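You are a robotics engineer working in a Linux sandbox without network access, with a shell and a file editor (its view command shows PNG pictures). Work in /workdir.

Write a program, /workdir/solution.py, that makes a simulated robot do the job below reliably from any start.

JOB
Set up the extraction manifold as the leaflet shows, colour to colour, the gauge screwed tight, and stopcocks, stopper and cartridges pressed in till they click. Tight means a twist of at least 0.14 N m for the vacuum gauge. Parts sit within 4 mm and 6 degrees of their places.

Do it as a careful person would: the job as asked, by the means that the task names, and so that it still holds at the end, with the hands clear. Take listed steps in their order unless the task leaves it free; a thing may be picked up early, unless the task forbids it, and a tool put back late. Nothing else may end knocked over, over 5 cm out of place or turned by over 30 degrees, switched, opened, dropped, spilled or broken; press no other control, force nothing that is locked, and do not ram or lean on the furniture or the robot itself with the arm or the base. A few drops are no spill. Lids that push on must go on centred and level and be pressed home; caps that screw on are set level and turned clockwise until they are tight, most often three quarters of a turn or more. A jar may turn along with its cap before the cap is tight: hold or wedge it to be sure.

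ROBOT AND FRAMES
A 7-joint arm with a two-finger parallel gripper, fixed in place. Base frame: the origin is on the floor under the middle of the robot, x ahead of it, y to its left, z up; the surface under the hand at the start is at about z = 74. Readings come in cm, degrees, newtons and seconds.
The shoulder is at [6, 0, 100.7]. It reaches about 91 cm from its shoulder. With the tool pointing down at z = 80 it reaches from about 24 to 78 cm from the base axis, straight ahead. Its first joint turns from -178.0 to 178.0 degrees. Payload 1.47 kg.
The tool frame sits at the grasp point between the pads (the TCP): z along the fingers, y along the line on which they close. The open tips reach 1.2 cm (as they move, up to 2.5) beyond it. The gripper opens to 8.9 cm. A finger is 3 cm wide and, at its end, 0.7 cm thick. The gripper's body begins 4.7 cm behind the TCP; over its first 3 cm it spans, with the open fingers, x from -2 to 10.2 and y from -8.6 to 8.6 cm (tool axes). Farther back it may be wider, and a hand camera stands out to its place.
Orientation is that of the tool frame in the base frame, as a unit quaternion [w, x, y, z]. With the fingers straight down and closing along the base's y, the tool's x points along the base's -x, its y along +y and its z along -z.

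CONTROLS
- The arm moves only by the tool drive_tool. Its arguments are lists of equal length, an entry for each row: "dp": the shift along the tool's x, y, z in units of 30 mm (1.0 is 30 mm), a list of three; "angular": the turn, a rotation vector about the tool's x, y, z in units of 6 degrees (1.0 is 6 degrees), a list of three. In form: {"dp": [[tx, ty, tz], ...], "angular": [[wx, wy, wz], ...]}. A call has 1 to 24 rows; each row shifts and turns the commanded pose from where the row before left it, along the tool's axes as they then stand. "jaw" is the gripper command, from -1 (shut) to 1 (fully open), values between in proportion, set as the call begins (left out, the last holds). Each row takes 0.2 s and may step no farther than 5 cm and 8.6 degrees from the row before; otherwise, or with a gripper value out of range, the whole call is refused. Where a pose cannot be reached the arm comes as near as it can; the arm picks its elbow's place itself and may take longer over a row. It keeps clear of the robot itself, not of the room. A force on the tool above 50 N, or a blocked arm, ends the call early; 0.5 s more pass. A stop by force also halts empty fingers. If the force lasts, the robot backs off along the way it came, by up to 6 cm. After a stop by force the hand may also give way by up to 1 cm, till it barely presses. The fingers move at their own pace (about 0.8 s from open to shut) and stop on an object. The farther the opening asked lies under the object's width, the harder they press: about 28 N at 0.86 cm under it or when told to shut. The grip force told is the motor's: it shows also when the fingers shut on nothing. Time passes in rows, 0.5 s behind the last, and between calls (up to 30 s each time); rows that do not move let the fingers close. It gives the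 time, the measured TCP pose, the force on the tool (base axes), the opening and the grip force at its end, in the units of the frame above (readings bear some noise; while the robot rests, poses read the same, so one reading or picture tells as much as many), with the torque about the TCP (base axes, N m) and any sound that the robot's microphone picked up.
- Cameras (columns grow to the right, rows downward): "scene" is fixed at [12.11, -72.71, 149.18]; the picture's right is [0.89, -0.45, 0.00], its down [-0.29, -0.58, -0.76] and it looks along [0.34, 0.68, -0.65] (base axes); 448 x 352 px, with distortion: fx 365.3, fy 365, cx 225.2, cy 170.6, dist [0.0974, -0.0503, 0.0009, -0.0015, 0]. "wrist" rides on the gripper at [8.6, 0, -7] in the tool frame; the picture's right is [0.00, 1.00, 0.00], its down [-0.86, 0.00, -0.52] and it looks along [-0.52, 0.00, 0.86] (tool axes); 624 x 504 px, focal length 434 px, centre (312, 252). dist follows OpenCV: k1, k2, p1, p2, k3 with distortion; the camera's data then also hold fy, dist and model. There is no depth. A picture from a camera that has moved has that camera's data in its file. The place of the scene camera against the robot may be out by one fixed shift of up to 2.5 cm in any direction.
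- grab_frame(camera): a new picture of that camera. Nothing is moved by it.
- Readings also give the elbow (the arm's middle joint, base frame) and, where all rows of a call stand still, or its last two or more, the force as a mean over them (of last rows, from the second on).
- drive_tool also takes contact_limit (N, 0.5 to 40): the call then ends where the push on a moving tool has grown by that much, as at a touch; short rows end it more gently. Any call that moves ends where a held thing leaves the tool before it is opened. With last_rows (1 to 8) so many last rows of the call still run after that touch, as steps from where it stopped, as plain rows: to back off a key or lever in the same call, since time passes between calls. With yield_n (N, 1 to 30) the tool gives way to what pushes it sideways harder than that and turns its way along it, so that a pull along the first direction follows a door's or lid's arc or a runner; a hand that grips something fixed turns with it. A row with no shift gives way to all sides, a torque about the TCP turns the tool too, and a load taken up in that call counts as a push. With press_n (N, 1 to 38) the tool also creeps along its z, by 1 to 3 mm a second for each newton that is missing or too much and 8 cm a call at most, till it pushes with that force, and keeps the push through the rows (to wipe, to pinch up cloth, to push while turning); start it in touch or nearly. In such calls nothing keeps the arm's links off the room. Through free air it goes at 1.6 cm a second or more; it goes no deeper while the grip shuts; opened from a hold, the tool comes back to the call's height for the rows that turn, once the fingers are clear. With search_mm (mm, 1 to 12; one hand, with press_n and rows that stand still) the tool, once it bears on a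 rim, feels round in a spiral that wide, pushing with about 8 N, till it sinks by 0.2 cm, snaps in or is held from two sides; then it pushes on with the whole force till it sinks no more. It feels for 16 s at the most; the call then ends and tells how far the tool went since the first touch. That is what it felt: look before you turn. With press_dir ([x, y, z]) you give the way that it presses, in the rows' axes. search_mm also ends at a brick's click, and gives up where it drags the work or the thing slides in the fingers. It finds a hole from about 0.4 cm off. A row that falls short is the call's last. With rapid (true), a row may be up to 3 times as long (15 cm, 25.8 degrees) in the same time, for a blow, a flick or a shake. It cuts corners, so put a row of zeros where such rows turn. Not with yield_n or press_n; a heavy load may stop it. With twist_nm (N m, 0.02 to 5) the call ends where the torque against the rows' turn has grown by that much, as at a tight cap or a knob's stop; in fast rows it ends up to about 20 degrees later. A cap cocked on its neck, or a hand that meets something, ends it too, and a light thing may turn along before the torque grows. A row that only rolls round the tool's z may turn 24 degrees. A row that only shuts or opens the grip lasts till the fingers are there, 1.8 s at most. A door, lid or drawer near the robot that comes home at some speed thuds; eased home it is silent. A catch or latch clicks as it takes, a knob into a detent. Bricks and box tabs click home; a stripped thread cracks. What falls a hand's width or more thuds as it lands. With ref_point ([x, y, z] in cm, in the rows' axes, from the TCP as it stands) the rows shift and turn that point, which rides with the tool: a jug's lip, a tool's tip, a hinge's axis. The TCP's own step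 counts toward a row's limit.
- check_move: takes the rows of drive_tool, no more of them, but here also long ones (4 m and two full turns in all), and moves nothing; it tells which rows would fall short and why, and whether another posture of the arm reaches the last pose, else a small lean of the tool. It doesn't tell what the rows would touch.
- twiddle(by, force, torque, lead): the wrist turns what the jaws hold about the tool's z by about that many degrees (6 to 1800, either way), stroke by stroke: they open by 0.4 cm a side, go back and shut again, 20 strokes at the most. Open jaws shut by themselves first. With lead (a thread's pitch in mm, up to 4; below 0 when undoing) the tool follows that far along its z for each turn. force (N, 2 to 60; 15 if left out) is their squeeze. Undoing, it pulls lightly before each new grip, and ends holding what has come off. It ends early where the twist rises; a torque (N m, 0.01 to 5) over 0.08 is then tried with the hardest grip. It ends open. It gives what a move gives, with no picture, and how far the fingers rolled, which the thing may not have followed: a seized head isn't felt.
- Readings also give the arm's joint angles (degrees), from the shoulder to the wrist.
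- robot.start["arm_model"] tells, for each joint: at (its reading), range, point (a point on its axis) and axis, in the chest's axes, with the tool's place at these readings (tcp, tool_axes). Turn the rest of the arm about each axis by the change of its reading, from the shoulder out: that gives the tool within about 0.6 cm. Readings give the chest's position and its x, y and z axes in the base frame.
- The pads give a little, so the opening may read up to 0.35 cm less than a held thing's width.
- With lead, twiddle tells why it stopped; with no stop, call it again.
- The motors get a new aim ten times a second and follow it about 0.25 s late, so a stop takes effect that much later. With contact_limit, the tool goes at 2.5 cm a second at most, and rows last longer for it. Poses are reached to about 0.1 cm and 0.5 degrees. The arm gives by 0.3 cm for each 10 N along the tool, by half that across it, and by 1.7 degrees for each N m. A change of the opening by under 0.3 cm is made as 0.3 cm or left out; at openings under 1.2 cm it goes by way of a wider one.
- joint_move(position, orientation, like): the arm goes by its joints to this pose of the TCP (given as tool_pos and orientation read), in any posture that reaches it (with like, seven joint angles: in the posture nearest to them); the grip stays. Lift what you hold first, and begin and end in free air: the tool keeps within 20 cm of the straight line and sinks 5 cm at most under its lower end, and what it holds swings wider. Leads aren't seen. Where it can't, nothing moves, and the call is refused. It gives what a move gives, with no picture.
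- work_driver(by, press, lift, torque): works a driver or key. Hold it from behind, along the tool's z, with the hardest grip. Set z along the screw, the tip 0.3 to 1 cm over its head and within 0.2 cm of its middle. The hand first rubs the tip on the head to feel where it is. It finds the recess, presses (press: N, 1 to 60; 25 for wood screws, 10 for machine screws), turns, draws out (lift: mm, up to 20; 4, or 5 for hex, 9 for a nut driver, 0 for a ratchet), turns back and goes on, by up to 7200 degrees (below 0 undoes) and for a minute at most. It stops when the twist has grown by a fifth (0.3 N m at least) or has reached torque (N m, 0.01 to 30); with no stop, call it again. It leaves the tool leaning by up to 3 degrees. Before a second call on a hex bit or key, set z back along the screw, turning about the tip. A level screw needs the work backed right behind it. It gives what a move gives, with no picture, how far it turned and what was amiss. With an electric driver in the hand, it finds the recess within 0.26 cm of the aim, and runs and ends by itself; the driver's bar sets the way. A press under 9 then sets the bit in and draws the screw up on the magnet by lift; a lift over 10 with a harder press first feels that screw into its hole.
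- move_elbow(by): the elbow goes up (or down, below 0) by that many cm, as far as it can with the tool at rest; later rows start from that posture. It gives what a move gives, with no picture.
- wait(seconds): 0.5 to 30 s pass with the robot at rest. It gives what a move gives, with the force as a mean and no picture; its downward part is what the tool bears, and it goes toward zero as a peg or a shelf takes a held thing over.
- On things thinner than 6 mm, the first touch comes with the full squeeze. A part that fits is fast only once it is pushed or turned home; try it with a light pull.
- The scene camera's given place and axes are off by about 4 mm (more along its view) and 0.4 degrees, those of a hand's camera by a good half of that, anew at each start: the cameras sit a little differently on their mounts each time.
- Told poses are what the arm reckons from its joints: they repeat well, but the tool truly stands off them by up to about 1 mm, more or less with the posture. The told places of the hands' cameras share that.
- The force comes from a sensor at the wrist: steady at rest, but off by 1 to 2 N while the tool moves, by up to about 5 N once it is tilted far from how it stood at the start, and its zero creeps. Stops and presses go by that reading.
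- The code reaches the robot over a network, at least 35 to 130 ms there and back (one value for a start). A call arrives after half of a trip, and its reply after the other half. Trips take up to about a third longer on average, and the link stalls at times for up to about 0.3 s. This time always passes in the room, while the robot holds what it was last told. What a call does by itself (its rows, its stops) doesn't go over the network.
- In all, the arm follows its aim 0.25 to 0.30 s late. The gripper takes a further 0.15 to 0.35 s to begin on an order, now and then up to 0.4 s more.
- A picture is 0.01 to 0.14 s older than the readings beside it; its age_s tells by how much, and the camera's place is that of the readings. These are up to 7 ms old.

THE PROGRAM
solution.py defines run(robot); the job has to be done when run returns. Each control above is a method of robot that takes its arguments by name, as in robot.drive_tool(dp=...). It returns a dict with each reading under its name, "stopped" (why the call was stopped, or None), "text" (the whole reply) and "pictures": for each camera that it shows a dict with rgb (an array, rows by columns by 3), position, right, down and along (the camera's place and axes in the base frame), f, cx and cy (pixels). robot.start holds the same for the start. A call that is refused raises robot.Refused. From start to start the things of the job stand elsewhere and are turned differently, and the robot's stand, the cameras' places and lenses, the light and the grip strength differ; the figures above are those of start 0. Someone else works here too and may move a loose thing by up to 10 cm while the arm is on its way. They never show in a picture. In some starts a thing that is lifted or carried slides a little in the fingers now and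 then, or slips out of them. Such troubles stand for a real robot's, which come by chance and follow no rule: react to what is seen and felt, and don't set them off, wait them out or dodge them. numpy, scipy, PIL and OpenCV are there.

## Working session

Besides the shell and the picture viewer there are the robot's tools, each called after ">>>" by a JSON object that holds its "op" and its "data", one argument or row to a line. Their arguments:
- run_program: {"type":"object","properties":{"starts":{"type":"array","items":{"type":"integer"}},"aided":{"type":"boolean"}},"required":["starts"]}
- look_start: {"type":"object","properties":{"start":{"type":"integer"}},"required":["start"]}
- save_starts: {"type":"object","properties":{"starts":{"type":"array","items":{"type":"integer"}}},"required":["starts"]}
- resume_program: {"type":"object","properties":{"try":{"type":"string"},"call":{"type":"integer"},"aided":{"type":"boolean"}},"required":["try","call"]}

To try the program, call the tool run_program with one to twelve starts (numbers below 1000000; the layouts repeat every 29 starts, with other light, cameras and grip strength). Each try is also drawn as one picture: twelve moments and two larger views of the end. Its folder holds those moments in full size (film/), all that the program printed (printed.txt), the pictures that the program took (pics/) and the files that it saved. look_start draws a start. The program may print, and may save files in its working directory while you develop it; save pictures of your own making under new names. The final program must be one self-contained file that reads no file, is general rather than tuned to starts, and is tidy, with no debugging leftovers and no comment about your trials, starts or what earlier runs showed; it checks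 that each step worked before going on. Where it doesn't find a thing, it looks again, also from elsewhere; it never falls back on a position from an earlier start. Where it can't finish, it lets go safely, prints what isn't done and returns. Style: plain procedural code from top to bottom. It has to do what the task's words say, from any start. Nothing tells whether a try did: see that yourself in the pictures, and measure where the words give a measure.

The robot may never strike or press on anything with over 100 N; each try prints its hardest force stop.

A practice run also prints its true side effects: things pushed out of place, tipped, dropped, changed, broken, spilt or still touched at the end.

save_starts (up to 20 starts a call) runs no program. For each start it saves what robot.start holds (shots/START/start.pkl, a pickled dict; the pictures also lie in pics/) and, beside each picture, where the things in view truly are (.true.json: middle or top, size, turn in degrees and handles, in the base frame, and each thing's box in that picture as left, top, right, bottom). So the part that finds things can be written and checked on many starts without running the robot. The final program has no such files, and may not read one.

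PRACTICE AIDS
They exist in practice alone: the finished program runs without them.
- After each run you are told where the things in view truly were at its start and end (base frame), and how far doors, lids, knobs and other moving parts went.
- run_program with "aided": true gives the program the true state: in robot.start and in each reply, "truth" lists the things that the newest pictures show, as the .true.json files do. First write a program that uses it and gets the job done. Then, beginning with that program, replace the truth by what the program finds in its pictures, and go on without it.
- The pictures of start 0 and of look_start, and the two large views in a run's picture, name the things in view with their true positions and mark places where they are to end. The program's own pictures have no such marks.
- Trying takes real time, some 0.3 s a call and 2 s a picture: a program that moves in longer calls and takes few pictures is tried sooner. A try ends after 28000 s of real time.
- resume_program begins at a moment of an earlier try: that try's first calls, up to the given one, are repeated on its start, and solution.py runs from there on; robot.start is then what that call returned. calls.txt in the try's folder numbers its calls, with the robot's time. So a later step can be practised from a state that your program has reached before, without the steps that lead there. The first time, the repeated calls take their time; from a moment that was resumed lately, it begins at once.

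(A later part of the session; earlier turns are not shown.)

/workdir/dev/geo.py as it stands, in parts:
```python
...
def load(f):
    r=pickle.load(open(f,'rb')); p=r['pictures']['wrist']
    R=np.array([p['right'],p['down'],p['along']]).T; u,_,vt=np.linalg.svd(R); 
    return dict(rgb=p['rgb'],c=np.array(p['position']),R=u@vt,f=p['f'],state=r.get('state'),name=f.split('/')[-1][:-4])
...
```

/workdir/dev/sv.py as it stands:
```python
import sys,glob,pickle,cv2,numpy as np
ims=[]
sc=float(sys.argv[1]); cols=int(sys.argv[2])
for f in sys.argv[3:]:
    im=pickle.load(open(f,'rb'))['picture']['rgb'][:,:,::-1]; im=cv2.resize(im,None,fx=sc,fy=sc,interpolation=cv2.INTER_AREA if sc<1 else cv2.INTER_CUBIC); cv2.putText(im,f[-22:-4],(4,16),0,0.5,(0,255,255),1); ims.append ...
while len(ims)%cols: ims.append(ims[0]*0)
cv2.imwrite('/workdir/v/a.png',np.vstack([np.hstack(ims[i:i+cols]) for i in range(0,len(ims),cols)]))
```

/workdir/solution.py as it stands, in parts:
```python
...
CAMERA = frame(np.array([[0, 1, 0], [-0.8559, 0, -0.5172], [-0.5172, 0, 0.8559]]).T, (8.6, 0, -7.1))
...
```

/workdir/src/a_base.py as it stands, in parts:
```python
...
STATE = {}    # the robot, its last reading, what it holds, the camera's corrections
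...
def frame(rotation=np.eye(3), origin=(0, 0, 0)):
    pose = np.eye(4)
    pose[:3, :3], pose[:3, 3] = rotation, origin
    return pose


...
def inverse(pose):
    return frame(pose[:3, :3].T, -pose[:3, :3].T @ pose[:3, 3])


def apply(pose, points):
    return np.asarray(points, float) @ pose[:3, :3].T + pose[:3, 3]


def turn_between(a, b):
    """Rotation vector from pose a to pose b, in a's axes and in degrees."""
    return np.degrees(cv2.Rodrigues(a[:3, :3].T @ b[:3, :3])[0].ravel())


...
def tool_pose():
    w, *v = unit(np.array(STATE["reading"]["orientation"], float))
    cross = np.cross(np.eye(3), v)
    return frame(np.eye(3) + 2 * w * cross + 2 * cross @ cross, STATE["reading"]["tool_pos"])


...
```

```bash
cd /workdir && python dev/sv.py 0.75 3 runs/012_start0/s{0,1,2,3,4,5}_55.pkl runs/012_start0/s{2,3,4}_40.pkl && ls start0 start0/pics shots/0 shots/0/pics && python -c "
import json
for f in ['shots/0/pics/000_scene.true.json','shots/0/pics/000_wrist.true.json']:
    d=json.load(open(f)); print(d.keys())
    for t in d['things']: print(t)
"
```

```text
shots/0:
pics
start.pkl

shots/0/pics:
000_scene.json
000_scene.png
000_scene.true.json
000_wrist.json
000_wrist.png
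000_wrist.true.json

start0:
pics

start0/pics:
000_scene.json
000_scene.png
000_wrist.json
000_wrist.png
dict_keys(['time_s', 'things'])
{'name': 'collection rack', 'centre': [51.0, 44.6, 79.6], 'size': [21.6, 7.6, 11.3], 'yaw': -91.0, 'tilt': 0, 'foot_top_z': [74.0, 85.3], 'box': [159, 82, 198, 126]}
{'name': 'manifold lid', 'centre': [71.1, 50.6, 77.3], 'size': [24.5, 10.5, 6.6], 'yaw': -31.0, 'tilt': 0, 'foot_top_z': [74.0, 80.6], 'box': [187, 75, 249, 97]}
{'name': 'red collection tube', 'centre': [39.2, 45.8, 79.5], 'size': [1.6, 1.6, 10.0], 'yaw': -95.0, 'tilt': 0, 'foot_top_z': [74.5, 84.5], 'box': [142, 90, 149, 107]}
{'name': 'yellow collection tube', 'centre': [40.1, 55.9, 79.5], 'size': [1.6, 1.6, 10.0], 'yaw': -95.0, 'tilt': 0, 'foot_top_z': [74.5, 84.5], 'box': [137, 77, 142, 95]}
{'name': 'green collection tube', 'centre': [38.9, 42.4, 79.5], 'size': [1.6, 1.6, 10.0], 'yaw': -95.0, 'tilt': 0, 'foot_top_z': [74.5, 84.5], 'box': [144, 94, 151, 112]}
{'name': 'blue collection tube', 'centre': [39.8, 52.5, 79.5], 'size': [1.6, 1.6, 10.0], 'yaw': -95.0, 'tilt': 0, 'foot_top_z': [74.5, 84.5], 'box': [138, 82, 144, 99]}
{'name': 'purple collection tube', 'centre': [39.5, 49.2, 79.5], 'size': [1.6, 1.6, 10.0], 'yaw': -95.0, 'tilt': 0, 'foot_top_z': [74.5, 84.5], 'box': [140, 85, 145, 102]}
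{'name': 'red stopcock', 'centre': [82.5, -18.0, 74.7], 'size': [1.2, 2.0, 3.8], 'yaw': 9.0, 'tilt': 90, 'foot_top_z': [73.8, 75.5], 'box': [346, 176, 358, 186]}
{'name': 'red extraction cartridge', 'centre': [39.9, -37.4, 74.9], 'size': [2.1, 2.1, 7.4], 'yaw': 130.0, 'tilt': 87, 'foot_top_z': [73.7, 76.1], 'box': [248, 283, 281, 301]}
{'name': 'yellow stopcock', 'centre': [36.8, -9.0, 74.5], 'size': [1.2, 2.0, 3.8], 'yaw': -139.0, 'tilt': 90, 'foot_top_z': [73.7, 75.4], 'box': [194, 207, 207, 216]}
{'name': 'yellow extraction cartridge', 'centre': [71.7, 12.3, 74.9], 'size': [2.1, 2.1, 7.4], 'yaw': -1.0, 'tilt': 87, 'foot_top_z': [73.7, 76.1], 'box': [257, 134, 278, 143]}
{'name': 'green stopcock', 'centre': [42.4, -6.8, 74.5], 'size': [1.2, 2.0, 3.8], 'yaw': -6.0, 'tilt': 90, 'foot_top_z': [73.7, 75.4], 'box': [211, 195, 219, 207]}
{'name': 'green extraction cartridge', 'centre': [42.2, 7.0, 74.9], 'size': [2.1, 2.1, 7.4], 'yaw': -167.0, 'tilt': 87, 'foot_top_z': [73.7, 76.1], 'box': [186, 163, 207, 177]}
{'name': 'blue stopcock', 'centre': [65.6, -2.2, 74.5], 'size': [1.2, 2.0, 3.8], 'yaw': -133.0, 'tilt': 90, 'foot_top_z': [73.7, 75.4], 'box': [269, 164, 282, 171]}
{'name': 'blue extraction cartridge', 'centre': [47.9, 15.3, 74.9], 'size': [2.1, 2.1, 7.4], 'yaw': 104.0, 'tilt': 87, 'foot_top_z': [73.7, 76.1], 'box': [195, 146, 211, 159]}
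{'name': 'purple stopcock', 'centre': [73.5, -2.4, 74.5], 'size': [1.2, 2.0, 3.8], 'yaw': -120.0, 'tilt': 90, 'foot_top_z': [73.7, 75.4], 'box': [291, 158, 303, 163]}
dict_keys(['time_s', 'things'])
{'name': 'collection rack', 'centre': [51.0, 44.6, 79.6], 'size': [21.6, 7.6, 11.3], 'yaw': -91.0, 'tilt': 0, 'foot_top_z': [74.0, 85.3], 'box': [520, 202, 624, 301]}
{'name': 'manifold lid', 'centre': [71.1, 50.6, 77.3], 'size': [24.5, 10.5, 6.6], 'yaw': -31.0, 'tilt': 0, 'foot_top_z': [74.0, 80.6], 'box': [582, 364, 624, 447]}
{'name': 'red collection tube', 'centre': [39.2, 45.8, 79.5], 'size': [1.6, 1.6, 10.0], 'yaw': -95.0, 'tilt': 0, 'foot_top_z': [74.5, 84.5]}
{'name': 'yellow collection tube', 'centre': [40.1, 55.9, 79.5], 'size': [1.6, 1.6, 10.0], 'yaw': -95.0, 'tilt': 0, 'foot_top_z': [74.5, 84.5]}
{'name': 'green collection tube', 'centre': [38.9, 42.4, 79.5], 'size': [1.6, 1.6, 10.0], 'yaw': -95.0, 'tilt': 0, 'foot_top_z': [74.5, 84.5]}
{'name': 'blue collection tube', 'centre': [39.8, 52.5, 79.5], 'size': [1.6, 1.6, 10.0], 'yaw': -95.0, 'tilt': 0, 'foot_top_z': [74.5, 84.5]}
{'name': 'purple collection tube', 'centre': [39.5, 49.2, 79.5], 'size': [1.6, 1.6, 10.0], 'yaw': -95.0, 'tilt': 0, 'foot_top_z': [74.5, 84.5]}
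{'name': 'red stopcock', 'centre': [82.5, -18.0, 74.7], 'size': [1.2, 2.0, 3.8], 'yaw': 9.0, 'tilt': 90, 'foot_top_z': [73.8, 75.5]}
{'name': 'red extraction cartridge', 'centre': [39.9, -37.4, 74.9], 'size': [2.1, 2.1, 7.4], 'yaw': 130.0, 'tilt': 87, 'foot_top_z': [73.7, 76.1]}
{'name': 'yellow stopcock', 'centre': [36.8, -9.0, 74.5], 'size': [1.2, 2.0, 3.8], 'yaw': -139.0, 'tilt': 90, 'foot_top_z': [73.7, 75.4], 'box': [58, 75, 93, 113]}
{'name': 'yellow extraction cartridge', 'centre': [71.7, 12.3, 74.9], 'size': [2.1, 2.1, 7.4], 'yaw': -1.0, 'tilt': 87, 'foot_top_z': [73.7, 76.1], 'box': [311, 358, 328, 403]}
{'name': 'green stopcock', 'centre': [42.4, -6.8, 74.5], 'size': [1.2, 2.0, 3.8], 'yaw': -6.0, 'tilt': 90, 'foot_top_z': [73.7, 75.4], 'box': [88, 148, 134, 169]}
{'name': 'green extraction cartridge', 'centre': [42.2, 7.0, 74.9], 'size': [2.1, 2.1, 7.4], 'yaw': -167.0, 'tilt': 87, 'foot_top_z': [73.7, 76.1], 'box': [246, 117, 284, 200]}
{'name': 'blue stopcock', 'centre': [65.6, -2.2, 74.5], 'size': [1.2, 2.0, 3.8], 'yaw': -133.0, 'tilt': 90, 'foot_top_z': [73.7, 75.4], 'box': [187, 334, 212, 357]}
{'name': 'blue extraction cartridge', 'centre': [47.9, 15.3, 74.9], 'size': [2.1, 2.1, 7.4], 'yaw': 104.0, 'tilt': 87, 'foot_top_z': [73.7, 76.1], 'box': [311, 200, 388, 233]}
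{'name': 'purple stopcock', 'centre': [73.5, -2.4, 74.5], 'size': [1.2, 2.0, 3.8], 'yaw': -120.0, 'tilt': 90, 'foot_top_z': [73.7, 75.4], 'box': [195, 380, 215, 402]}
```

View /workdir/v/a.png

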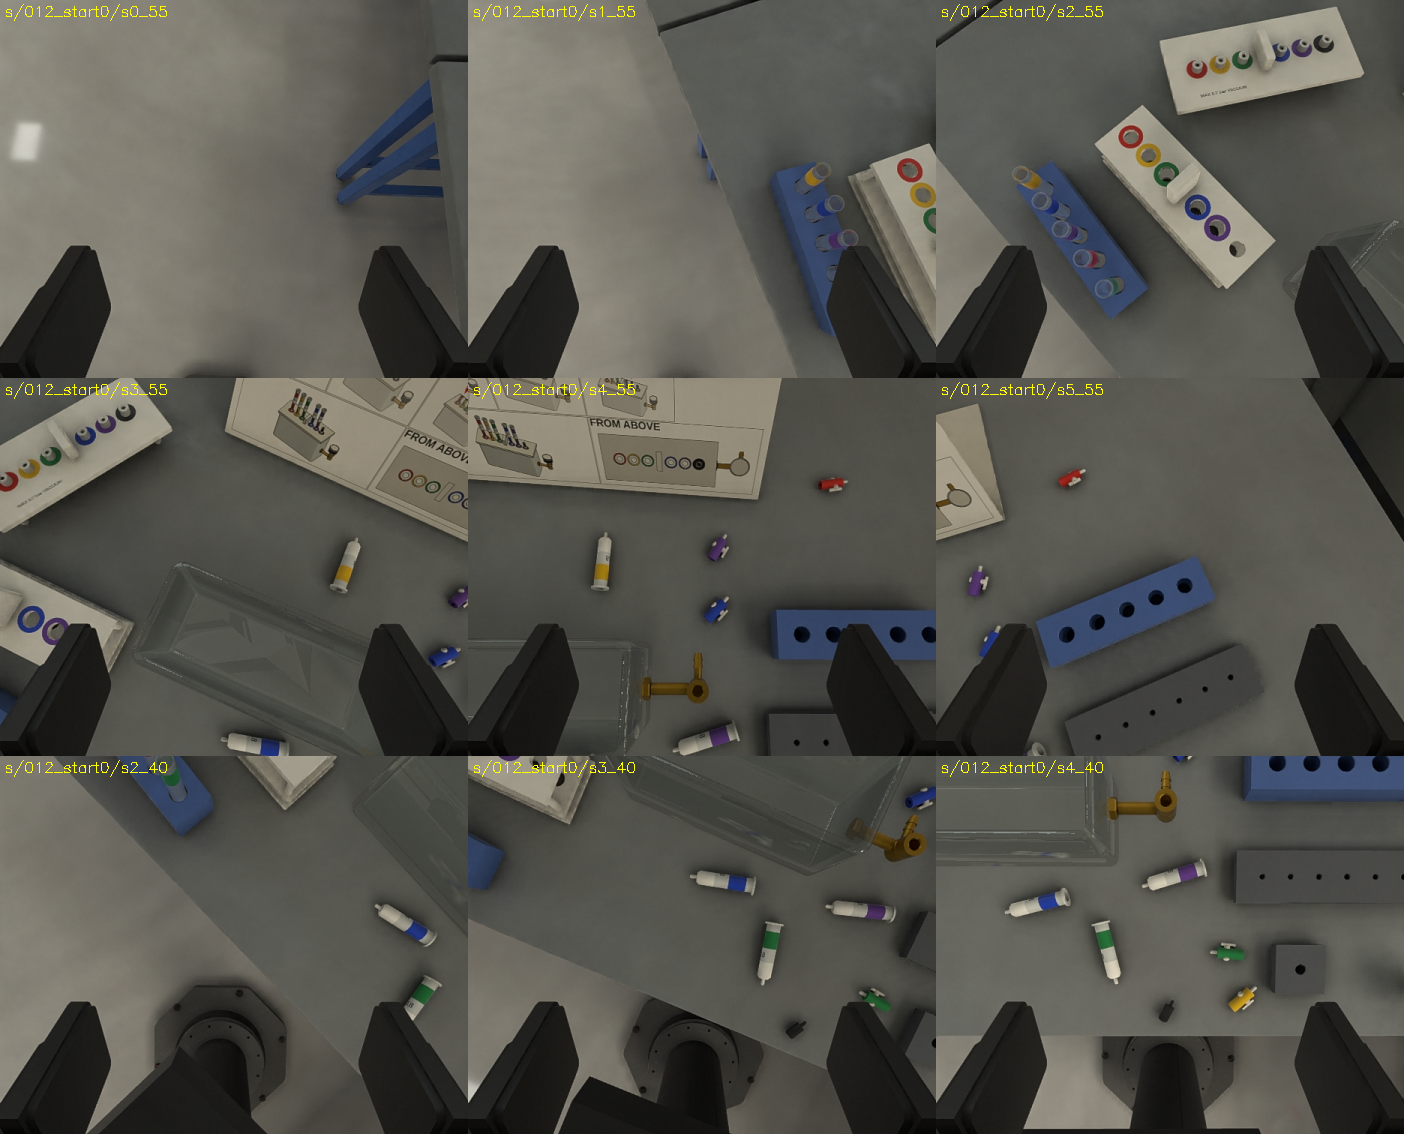

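View /workdir/start0/pics/000_scene.png

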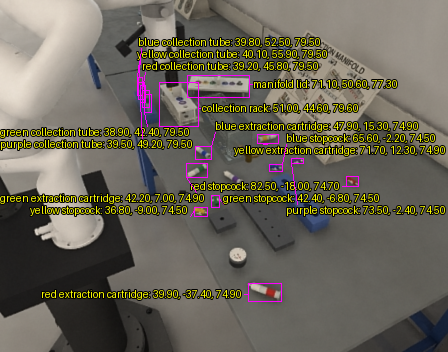

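```bash
cd /workdir && sed -n 1,200p dev/base0.py | cut -c1-220 | head -120; cat dev/geo.py | cut -c1-200 | head -50; for r in 003 004 005 006 009 011; do echo $r: $(ls runs/${r}_start0/*.pkl | xargs -n1 basename | sed 's/.pkl//'); done
```

```text
import numpy as np, cv2, pickle, json
from scipy.spatial.transform import Rotation as Rot
def unit(v):
    v=np.asarray(v,float); return v/np.linalg.norm(v)
def q2R(q): return Rot.from_quat([q[1],q[2],q[3],q[0]]).as_matrix()
def R2q(R):
    q=Rot.from_matrix(R).as_quat(); return [q[3],q[0],q[1],q[2]]
def rz(a): return Rot.from_euler('z',a,degrees=True).as_matrix()
def ry(a): return Rot.from_euler('y',a,degrees=True).as_matrix()
def rx(a): return Rot.from_euler('x',a,degrees=True).as_matrix()
DOWN=np.diag([-1.,1,-1])
def toolR(yaw,pitch=0,roll=0):
    # pitch>0: fingers lean forward (away from camera side)
    return rz(yaw)@ry(-pitch)@rx(roll)@DOWN
S={}
def pose(): return np.array(S['r']['tool_pos']), q2R(S['r']['orientation'])
def rows(p0,R0,p1,R1,step=4.5,astep=8.0):
    rv=Rot.from_matrix(R0.T@R1).as_rotvec()
    n=int(max(1,np.ceil(np.linalg.norm(p1-p0)/step),np.ceil(np.degrees(np.linalg.norm(rv))/astep)))
    dp=[];an=[];R=R0
    for i in range(n):
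        dp.append((R.T@(p1-p0)/n/3).tolist()); an.append((np.degrees(rv)/n/6).tolist())
        R=R@Rot.from_rotvec(rv/n).as_matrix()
    return dp,an
def go(p,R,step=4.5,astep=8.0,**kw):
    p0,R0=pose()
    dp,an=rows(p0,R0,np.array(p,float),R,step,astep)
    for i in range(0,len(dp),24):
        S['r']=S['robot'].drive_tool(dp=dp[i:i+24],angular=an[i:i+24],**kw)
        if S['r']['stopped']: print('STOP',S['r']['stopped']); break
    return S['r']
def snap(name,cam='wrist'):
    r=S['robot'].grab_frame(camera=cam)
    pickle.dump({k:v for k,v in r.items()},open(name+'.pkl','wb'))
    cv2.imwrite(name+'.png',r['pictures'][cam]['rgb'][:,:,::-1])
    return r
CAM=np.array([8.6,0,-7]); ALONG=unit([-0.518,0,0.8554])
def lookpose(target,dist,yaw,pitch=-31.2):
    R=toolR(yaw,pitch)
    c=np.array(target,float)-dist*(R@ALONG)
    return c-R@CAM,R
import numpy as np, cv2, pickle, glob
from scipy.spatial.transform import Rotation as Rot
from scipy.optimize import least_squares
from scipy.ndimage import map_coordinates
def load(f):
    r=pickle.load(open(f,'rb')); p=r['pictures']['wrist']
    R=np.array([p['right'],p['down'],p['along']]).T; u,_,vt=np.linalg.svd(R); 
    return dict(rgb=p['rgb'],c=np.array(p['position']),R=u@vt,f=p['f'],state=r.get('state'),name=f.split('/')[-1][:-4])
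def corr(v,d): return v['c']+v['R']@d[:3], v['R']@Rot.from_rotvec(d[3:6]).as_matrix()
CC=np.array([311.5,251.5])
def proj(v,P,d=np.zeros(6)):
    c,R=corr(v,d); q=(np.asarray(P,float)-c)@R
    return q[...,:2]/q[...,2:]*v['f']+CC
def back(v,uv,z,d=np.zeros(6)):
    c,R=corr(v,d); uv=np.asarray(uv,float); r=np.concatenate([(uv-CC)/v['f'],np.ones(uv.shape[:-1]+(1,))],-1)@R.T
    return c+r*((z-c[2])/r[...,2:])
def tri(vs,uvs,d=np.zeros(6)):
    A=np.zeros((3,3));b=np.zeros(3)
    for v,uv in zip(vs,uvs):
        c,R=corr(v,d); r=R@np.r_[(np.array(uv)-CC)/v['f'],1]; r/=np.linalg.norm(r)
        M=np.eye(3)-np.outer(r,r);A+=M;b+=M@c
    return np.linalg.solve(A,b)
def circle(v,ch,P,r,w,sign,d=np.zeros(6),it=3):
    P=np.array(P,float);a=np.linspace(0,2*np.pi,48,endpoint=False);U=np.c_[np.cos(a),np.sin(a),0*a]
    for k in range(it):
        s=np.linspace(-w,w,41);uv=proj(v,P+U[:,None]*(r+s)[None,:,None],d)
        g=map_coordinates(ch,[uv[...,1],uv[...,0]],order=3,mode='nearest')
        dg=np.gradient(g,axis=1)*sign; from scipy.ndimage import gaussian_filter1d as gf; dg=gf(dg,1.5,axis=1)
        i=dg[:,1:-1].argmax(1)+1;n=np.arange(48);y0,y1,y2=dg[n,i-1],dg[n,i],dg[n,i+1]
        e=s[i]+(s[1]-s[0])*np.clip(0.5*(y0-y2)/(y0-2*y1+y2-1e-9),-1,1)
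        A=np.c_[U[:,:2],np.ones(48)];W=np.ones(48)
        for j in range(8):
            x=np.linalg.lstsq(A*W[:,None],e*W,rcond=None)[0];res=e-A@x;W=1/np.sqrt(1+(res/0.02)**2)
        P[:2]+=x[:2];r+=x[2];w=max(w*0.6,0.1)
    return P,r,np.median(abs(res))
def ortho(v,c,z,sx,sy,res,yaw=0,d=np.zeros(6)):
    u=np.arange(-sx/2,sx/2,res);w=np.arange(-sy/2,sy/2,res);U,W=np.meshgrid(u,-w);ca,sa=np.cos(np.radians(yaw)),np.sin(np.radians(yaw))
    P=np.stack([c[0]+U*ca-W*sa,c[1]+U*sa+W*ca,U*0+z],-1);uv=proj(v,P,d).astype(np.float32)
    return cv2.remap(v['rgb'],uv[...,0],uv[...,1],cv2.INTER_CUBIC)
def grid(im,sx,sy,res,step=1.0):
    im=im.copy();h,w=im.shape[:2]
    for x in np.arange(-int(sx/2/step)*step,sx/2,step):
        c=int(round((x+sx/2)/res));cv2.line(im,(c,0),(c,8),(0,255,255),1);cv2.line(im,(c,h-8),(c,h),(0,255,255),1);cv2.putText(im,f'{x:g}',(c-6,20),0,0.35,(0,255,255),1)
        for y in np.arange(-int(sy/2/step)*step,sy/2,step):
            r=int(round((sy/2-y)/res));im[max(r-1,0):r+1,max(c-1,0):c+1]=(0,255,255)
    for y in np.arange(-int(sy/2/step)*step,sy/2,step):
        r=int(round((sy/2-y)/res));cv2.line(im,(0,r),(8,r),(0,255,255),1);cv2.putText(im,f'{y:g}',(10,r+4),0,0.35,(0,255,255),1)
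    return im
def tile(ims,cols):
    h=max(i.shape[0] for i in ims); w=max(i.shape[1] for i in ims)
003: gauge holders leaf0 leaf1 leaf2 leaf3 leaf4 lid port rack sc tank tubes
004: f_0 f_1.2 f_2 f_4 f_6 f_8.9 g_back_0 g_back_3 g_back_8.9 g_front_0 g_front_3 g_front_8.9 g_side_0 g_side_3 g_side_8.9 hold0 hold1 hold2 hold3 lid21 port11 port12 port13 port14 rack15 rack16 rack17 rack18 tank10 tank5 tank6 tank7 tank8 tubes25 tubes26 tubes27 tubes28
005: g_done g_in g_over g_pre g_set l_0 l_1 l_2 l_3 l_in l_pre r_done r_in r_over t_done-2.5 t_done-8.5 t_done2.5 t_in-2.5 t_in-8.5 t_in2.5 t_over-2.5 t_over-8.5 t_over2.5
006: l_done l_in l_over red_done red_in red_in2 red_in3 red_inh red_inp red_overh red_overp red_pre red_pre2 red_pre3 red_staged red_stand stp_done stp_in stp_in2 stp_in3 stp_inh stp_inp stp_overh stp_overp stp_pre stp_pre2 stp_pre3 stp_staged stp_stand yel_done yel_in yel_in2 yel_in3 yel_inh yel_inp yel_overh yel_overp yel_pre yel_pre2 yel_pre3 yel_staged yel_stand
009: grn_done grn_in grn_in2 grn_in3 grn_inh grn_inp grn_overh grn_overp grn_pre grn_pre2 grn_pre3 grn_sc0 grn_sc1 grn_sc2 grn_staged grn_stand stp_in stp_in2 stp_pre stp_pre2 stp_sc0 stp_staged t
011: grn0_in2 grn0_in3 grn0_pre2 grn1_in2 grn1_in3 grn1_pre2 grn2_in2 grn2_in3 grn2_pre2 grn3_in2 grn3_in3 grn3_pre2 grn4_in2 grn4_in3 grn4_pre2 grn5_in2 grn5_in3 grn5_pre2 grn6_in2 grn6_pre2 grn_done grn_in3 grn_inh grn_inp grn_overh grn_overp grn_pre3 grn_sc2 grn_stand red0_in2 red0_pre2 red_inh red_overh red_stand stp0_in2 stp0_pre2 stp_inh stp_overh stp_stand t
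```

```bash
cd /workdir && python -c "
import pickle,numpy as np
d=pickle.load(open('runs/012_start0/s2_55.pkl','rb'))
print({k:(v if k!='rgb' else v.shape) for k,v in d['picture'].items()})
print(d['reading'])
s=pickle.load(open('shots/0/start.pkl','rb'))
print(s['arm_model'])
print({k:(v if k!='rgb' else v.shape) for k,v in s['pictures']['wrist'].items()})
print(np.load('dev/d0.npy'))
"
```

```text
{'position': array([ 44.25,  39.55, 114.98]), 'right': array([ 0.7207, -0.6933,  0.0017]), 'down': array([-0.6728, -0.6999, -0.2397]), 'along': array([ 0.1673,  0.1717, -0.9709]), 'f': 434.1, 'cx': 312.0, 'cy': 252.0, 'age_s': 0.093, 'rgb': (504, 624, 3)}
{'stopped': None, 'text': "t: 16.4\ntool_pos: [43.45, 38.82, 103.89]\norientation: [-0.149, 0.85, 0.362, 0.352]\nft_force: [1.0, 0.6, 0.6]\nmean force: [0.9, 0.38, 0.62]\nft_torque: [-0.12, 0.14, 0.02]\nfinger_gap: 8.88\ngrip_force: 0.1\njoint angles: [44.7, -11.8, 1.4, 138.9, 1.3, 8.0, -1.1]\nelbow: [5.3, -0.51, 130.51]\njoints allow a turn about the tool's z of: [220.0, -230.0]\nchest position: [-0.02, 0.0, 100.69]\nchest axes: [[1.0, 0.0, 0.0], [0.0, 1.0, 0.0], [0.0, 0.0, 1.0]]", 't': 16.4, 'tool_pos': [43.45, 38.82, 103.89], 'orientation': [-0.149, 0.85, 0.362, 0.352], 'ft_force': [1.0, 0.6, 0.6], 'mean force': [0.9, 0.38, 0.62], 'ft_torque': [-0.12, 0.14, 0.02], 'finger_gap': 8.88, 'grip_force': 0.1, 'joint angles': [44.7, -11.8, 1.4, 138.9, 1.3, 8.0, -1.1], 'elbow': [5.3, -0.51, 130.51], "joints allow a turn about the tool's z of": [220.0, -230.0], 'chest position': [-0.02, 0.0, 100.69], 'chest axes': [[1.0, 0.0, 0.0], [0.0, 1.0, 0.0], [0.0, 0.0, 1.0]]}
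{'at': [69.86, -37.33, -36.07, 126.61, -21.0, 85.36, -138.44], 'range': [[-175.0, 175.0], [-116.0, 118.0], [-175.0, 175.0], [-3.0, 181.0], [-175.0, 175.0], [-95.0, 178.0], [-175.0, 175.0]], 'point': [[6.0, 0.0, 0.0], [6.0, 0.0, 0.0], [-0.12, -16.68, 23.3], [3.95, -14.58, 25.87], [31.77, 6.38, 30.32], [31.77, 6.38, 30.32], [37.46, 11.42, 20.62]], 'axis': [[0.0, 0.0, 1.0], [-0.9388, 0.3443, 0.0], [-0.2088, -0.5693, 0.7951], [-0.5977, 0.7179, 0.357], [0.7459, 0.6612, -0.0808], [-0.6634, 0.7483, -0.0001], [0.0002, 0.0, -1.0]], 'slides': [False, False, False, False, False, False, False], 'tcp': [37.46, 11.42, 5.64], 'tool_axes': [[-1.0, 0.0001, -0.0002], [0.0001, 1.0, 0.0], [0.0002, 0.0, -1.0]]}
{'position': array([ 28.95,  11.35, 113.45]), 'right': array([8.e-04, 1.e+00, 4.e-04]), 'down': array([ 0.8554, -0.0009,  0.518 ]), 'along': array([ 0.518 , -0.    , -0.8554]), 'f': 434.1, 'cx': 312.0, 'cy': 252.0, 'age_s': 0.1, 'rgb': (504, 624, 3)}
[-1.01145203e-01  7.66373019e-02  2.75418306e-01  1.06636560e-04
  4.49904415e-03 -9.42701941e-04]
```

```bash
cd /workdir && cat > dev/old.py <<'EOF'
import sys,pickle,cv2,numpy as np
sc=float(sys.argv[1]); cols=int(sys.argv[2]); ims=[]
for f in sys.argv[3:]:
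    r,n=f.split(':'); d=pickle.load(open(f'/workdir/runs/{r}_start0/{n}.pkl','rb'))
    im=d['pictures']['wrist']['rgb'][:,:,::-1]; im=cv2.resize(im,None,fx=sc,fy=sc,interpolation=cv2.INTER_AREA if sc<1 else cv2.INTER_CUBIC); cv2.putText(im,f,(4,16),0,0.5,(0,255,255),1); ims.append(im)
while len(ims)%cols: ims.append(ims[0]*0)
cv2.imwrite('/workdir/v/a.png',np.vstack([np.hstack(ims[i:i+cols]) for i in range(0,len(ims),cols)]))
EOF
python dev/old.py 0.8 3 011:grn_overh 011:grn_stand 011:grn_pre3 011:grn_overp 011:red_overh 011:stp_overh 005:t_over2.5 005:r_over 006:l_over
```

```text
(no output)
```

View /workdir/v/a.png

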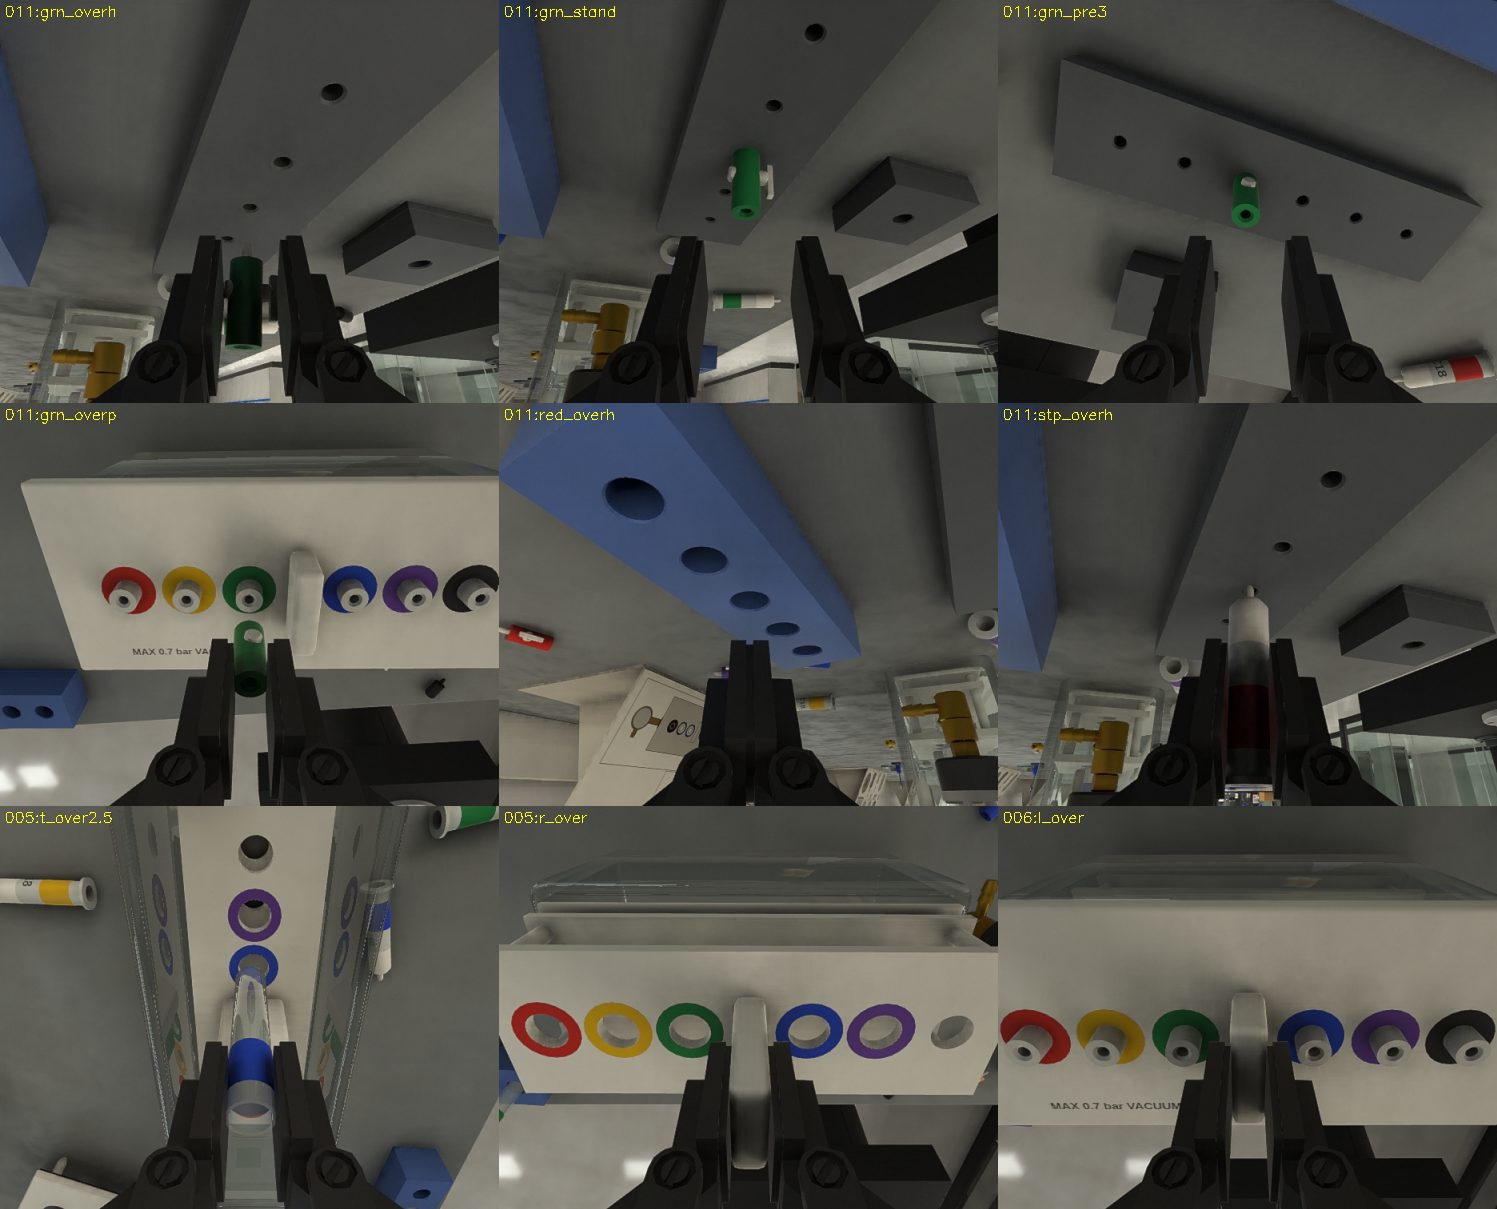

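```bash
cd /workdir && python dev/old.py 0.8 3 004:tank5 004:tank6 004:tank7 004:tank8 004:port11 004:port13 004:tubes25 004:tubes27 005:g_over
```

```text
(no output)
```

View /workdir/v/a.png

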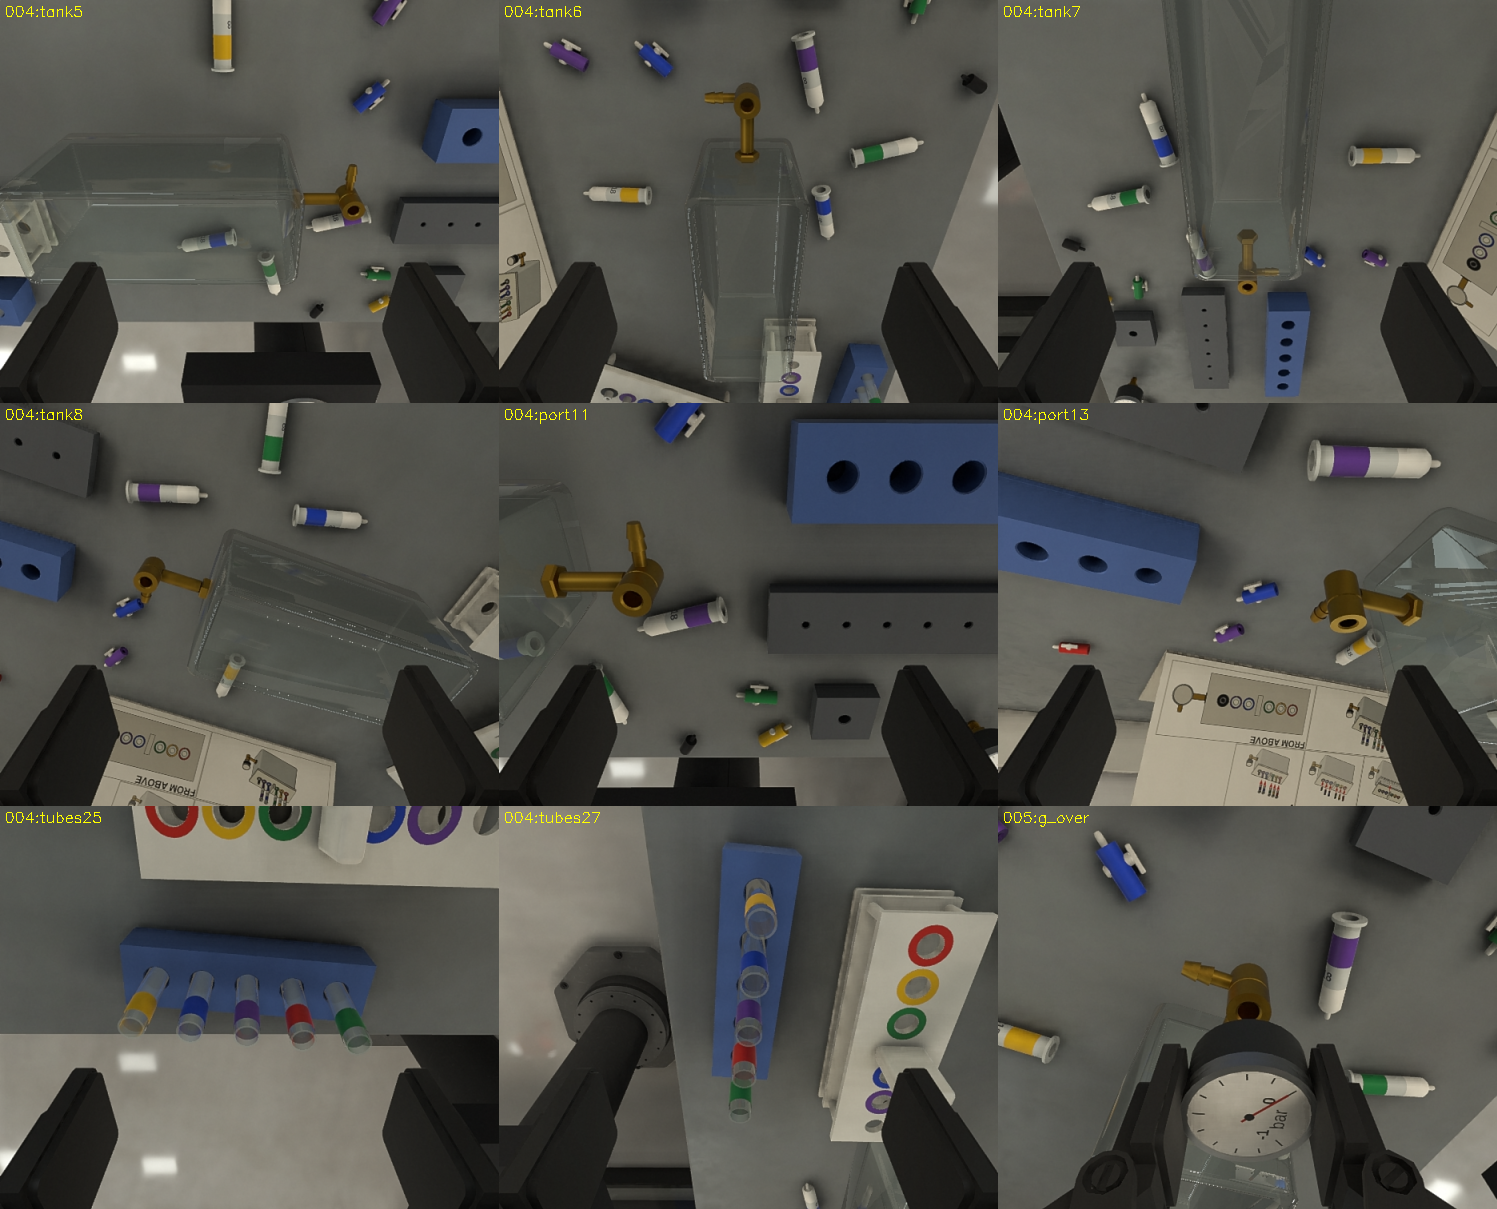

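```bash
cd /workdir
python - <<'EOF'
import pickle,glob,numpy as np,sys
sys.path.insert(0,'src')
from a_base import *
ms=[]
for f in sorted(glob.glob('runs/012_start3/s*.pkl')):
    d=pickle.load(open(f,'rb')); STATE['reading']=d['reading']; p=d['picture']
    cam=frame(np.array([p['right'],p['down'],p['along']]).T,p['position']); m=inverse(tool_pose())@cam
    print(f[-10:],m[:3,3].round(2),turn_between(CAMERA,m).round(2))
for i in range(0,15,2):
    s=pickle.load(open(f'shots/{i}/start.pkl','rb')); STATE['reading']=s; p=s['pictures']['wrist']
    cam=frame(np.array([p['right'],p['down'],p['along']]).T,p['position']); m=inverse(tool_pose())@cam
    print(i,m[:3,3].round(2),turn_between(CAMERA,m).round(2),s['tool_pos'],p['f'])
EOF
python dev/sv.py 0.6 4 runs/012_start1/s{1,2,3,4,5,6}_55.pkl runs/012_start1/s{3,4}_40.pkl runs/012_start7/s{1,2,3,4}_55.pkl
```

```text
Traceback (most recent call last):
  File "<stdin>", line 8, in <module>
NameError: name 'CAMERA' is not defined
```

View /workdir/v/a.png

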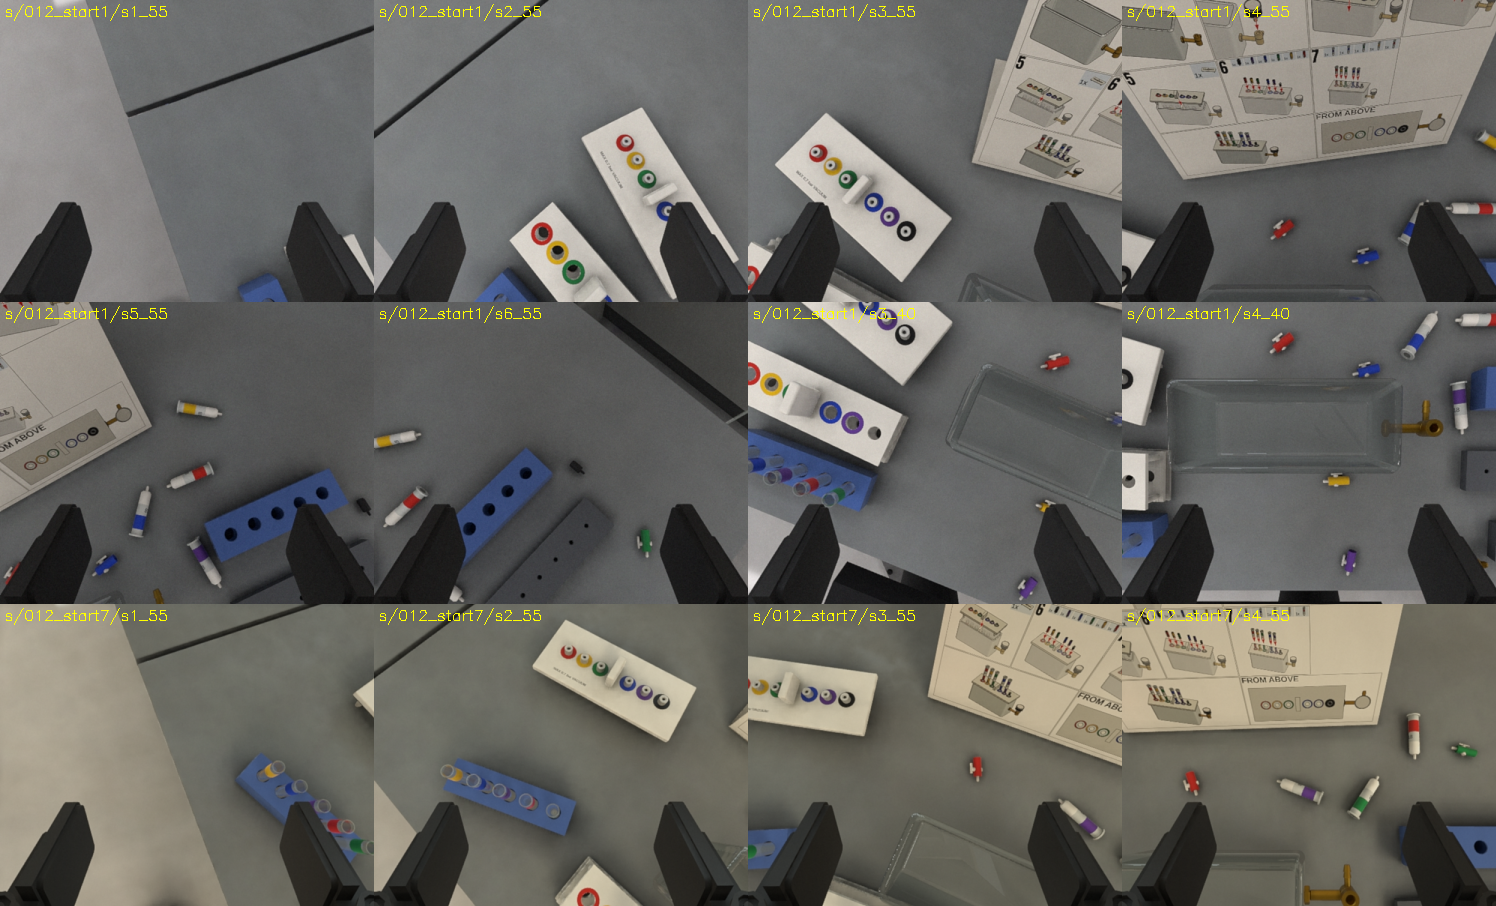

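```bash
cd /workdir && python - <<'EOF'
import pickle,glob,numpy as np,sys
sys.path.insert(0,'src')
from a_base import *
CAMERA = frame(np.array([[0, 1, 0], [-0.8559, 0, -0.5172], [-0.5172, 0, 0.8559]]).T, (8.6, 0, -7.1))
for f in sorted(glob.glob('runs/012_start7/s*.pkl'))[::2]:
    d=pickle.load(open(f,'rb')); STATE['reading']=d['reading']; p=d['picture']
    cam=frame(np.array([p['right'],p['down'],p['along']]).T,p['position']); m=inverse(tool_pose())@cam
    print(f[-10:],m[:3,3].round(2),turn_between(CAMERA,m).round(2), (cam[:3,3]-apply(tool_pose(),[8.6,0,-7.0])).round(2))
for i in range(0,15):
    s=pickle.load(open(f'shots/{i}/start.pkl','rb')); STATE['reading']=s; p=s['pictures']['wrist']
    cam=frame(np.array([p['right'],p['down'],p['along']]).T,p['position']); m=inverse(tool_pose())@cam
    print(i,m[:3,3].round(2),turn_between(CAMERA,m).round(2),s['tool_pos'],p['f'])
EOF
```

```text
/s0_40.pkl [ 8.51  0.02 -7.13] [ 0.02 -0.03  0.07] [ 0.02 -0.13  0.08]
/s1_40.pkl [ 8.54  0.02 -7.14] [-0.06 -0.05  0.03] [-0.02 -0.12  0.09]
/s2_40.pkl [ 8.55  0.09 -7.17] [ 0.06 -0.05 -0.07] [-0.02 -0.15  0.13]
/s3_40.pkl [ 8.59  0.11 -7.1 ] [ 0.01 -0.05 -0.01] [-0.01 -0.12  0.09]
/s4_40.pkl [ 8.64  0.11 -7.1 ] [-0.04 -0.02  0.04] [-0.01 -0.11  0.1 ]
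/s5_55.pkl [ 8.64  0.06 -7.04] [0.02 0.   0.07] [-0.03 -0.06  0.06]
0 [ 8.51 -0.08 -7.11] [-0.05 -0.    0.05] [37.46, 11.43, 106.34] 434.1
1 [ 8.53 -0.11 -7.13] [ 0.08  0.04 -0.  ] [41.7, -6.32, 104.2] 434.1
2 [ 8.5  -0.11 -7.09] [ 0.01 -0.02 -0.06] [43.63, 9.26, 103.4] 434.1
3 [ 8.64  0.05 -7.12] [ 0.06 -0.03  0.01] [42.67, 7.57, 102.79] 434.1
4 [ 8.65  0.01 -7.09] [-0.09 -0.05 -0.11] [37.03, 12.69, 109.2] 434.1
5 [ 8.66 -0.06 -7.06] [-0.03 -0.01 -0.11] [22.33, 34.14, 105.55] 434.1
6 [ 8.71  0.01 -7.15] [ 0.05 -0.06 -0.04] [44.37, 11.9, 102.76] 434.1
7 [ 8.55 -0.09 -7.1 ] [-0.01 -0.01  0.01] [45.56, 6.33, 108.96] 434.1
8 [ 8.46 -0.05 -7.11] [0.06 0.08 0.  ] [24.21, 45.13, 109.1] 434.1
9 [ 8.67  0.01 -7.12] [0.05 0.   0.08] [39.26, -24.51, 108.95] 434.1
10 [ 8.57 -0.11 -7.08] [ 0.07 -0.07 -0.02] [40.76, 6.54, 111.93] 434.1
11 [ 8.51  0.1  -7.11] [-0.06 -0.07  0.04] [37.18, 28.21, 112.83] 434.1
12 [ 8.49 -0.04 -7.11] [ 0.   -0.11  0.07] [38.2, 8.47, 109.46] 434.1
13 [ 8.54 -0.07 -7.09] [-0.06 -0.01 -0.01] [40.38, -2.53, 107.12] 434.1
14 [ 8.55  0.07 -7.1 ] [-0.01  0.02 -0.12] [40.08, -23.21, 109.2] 434.1
```

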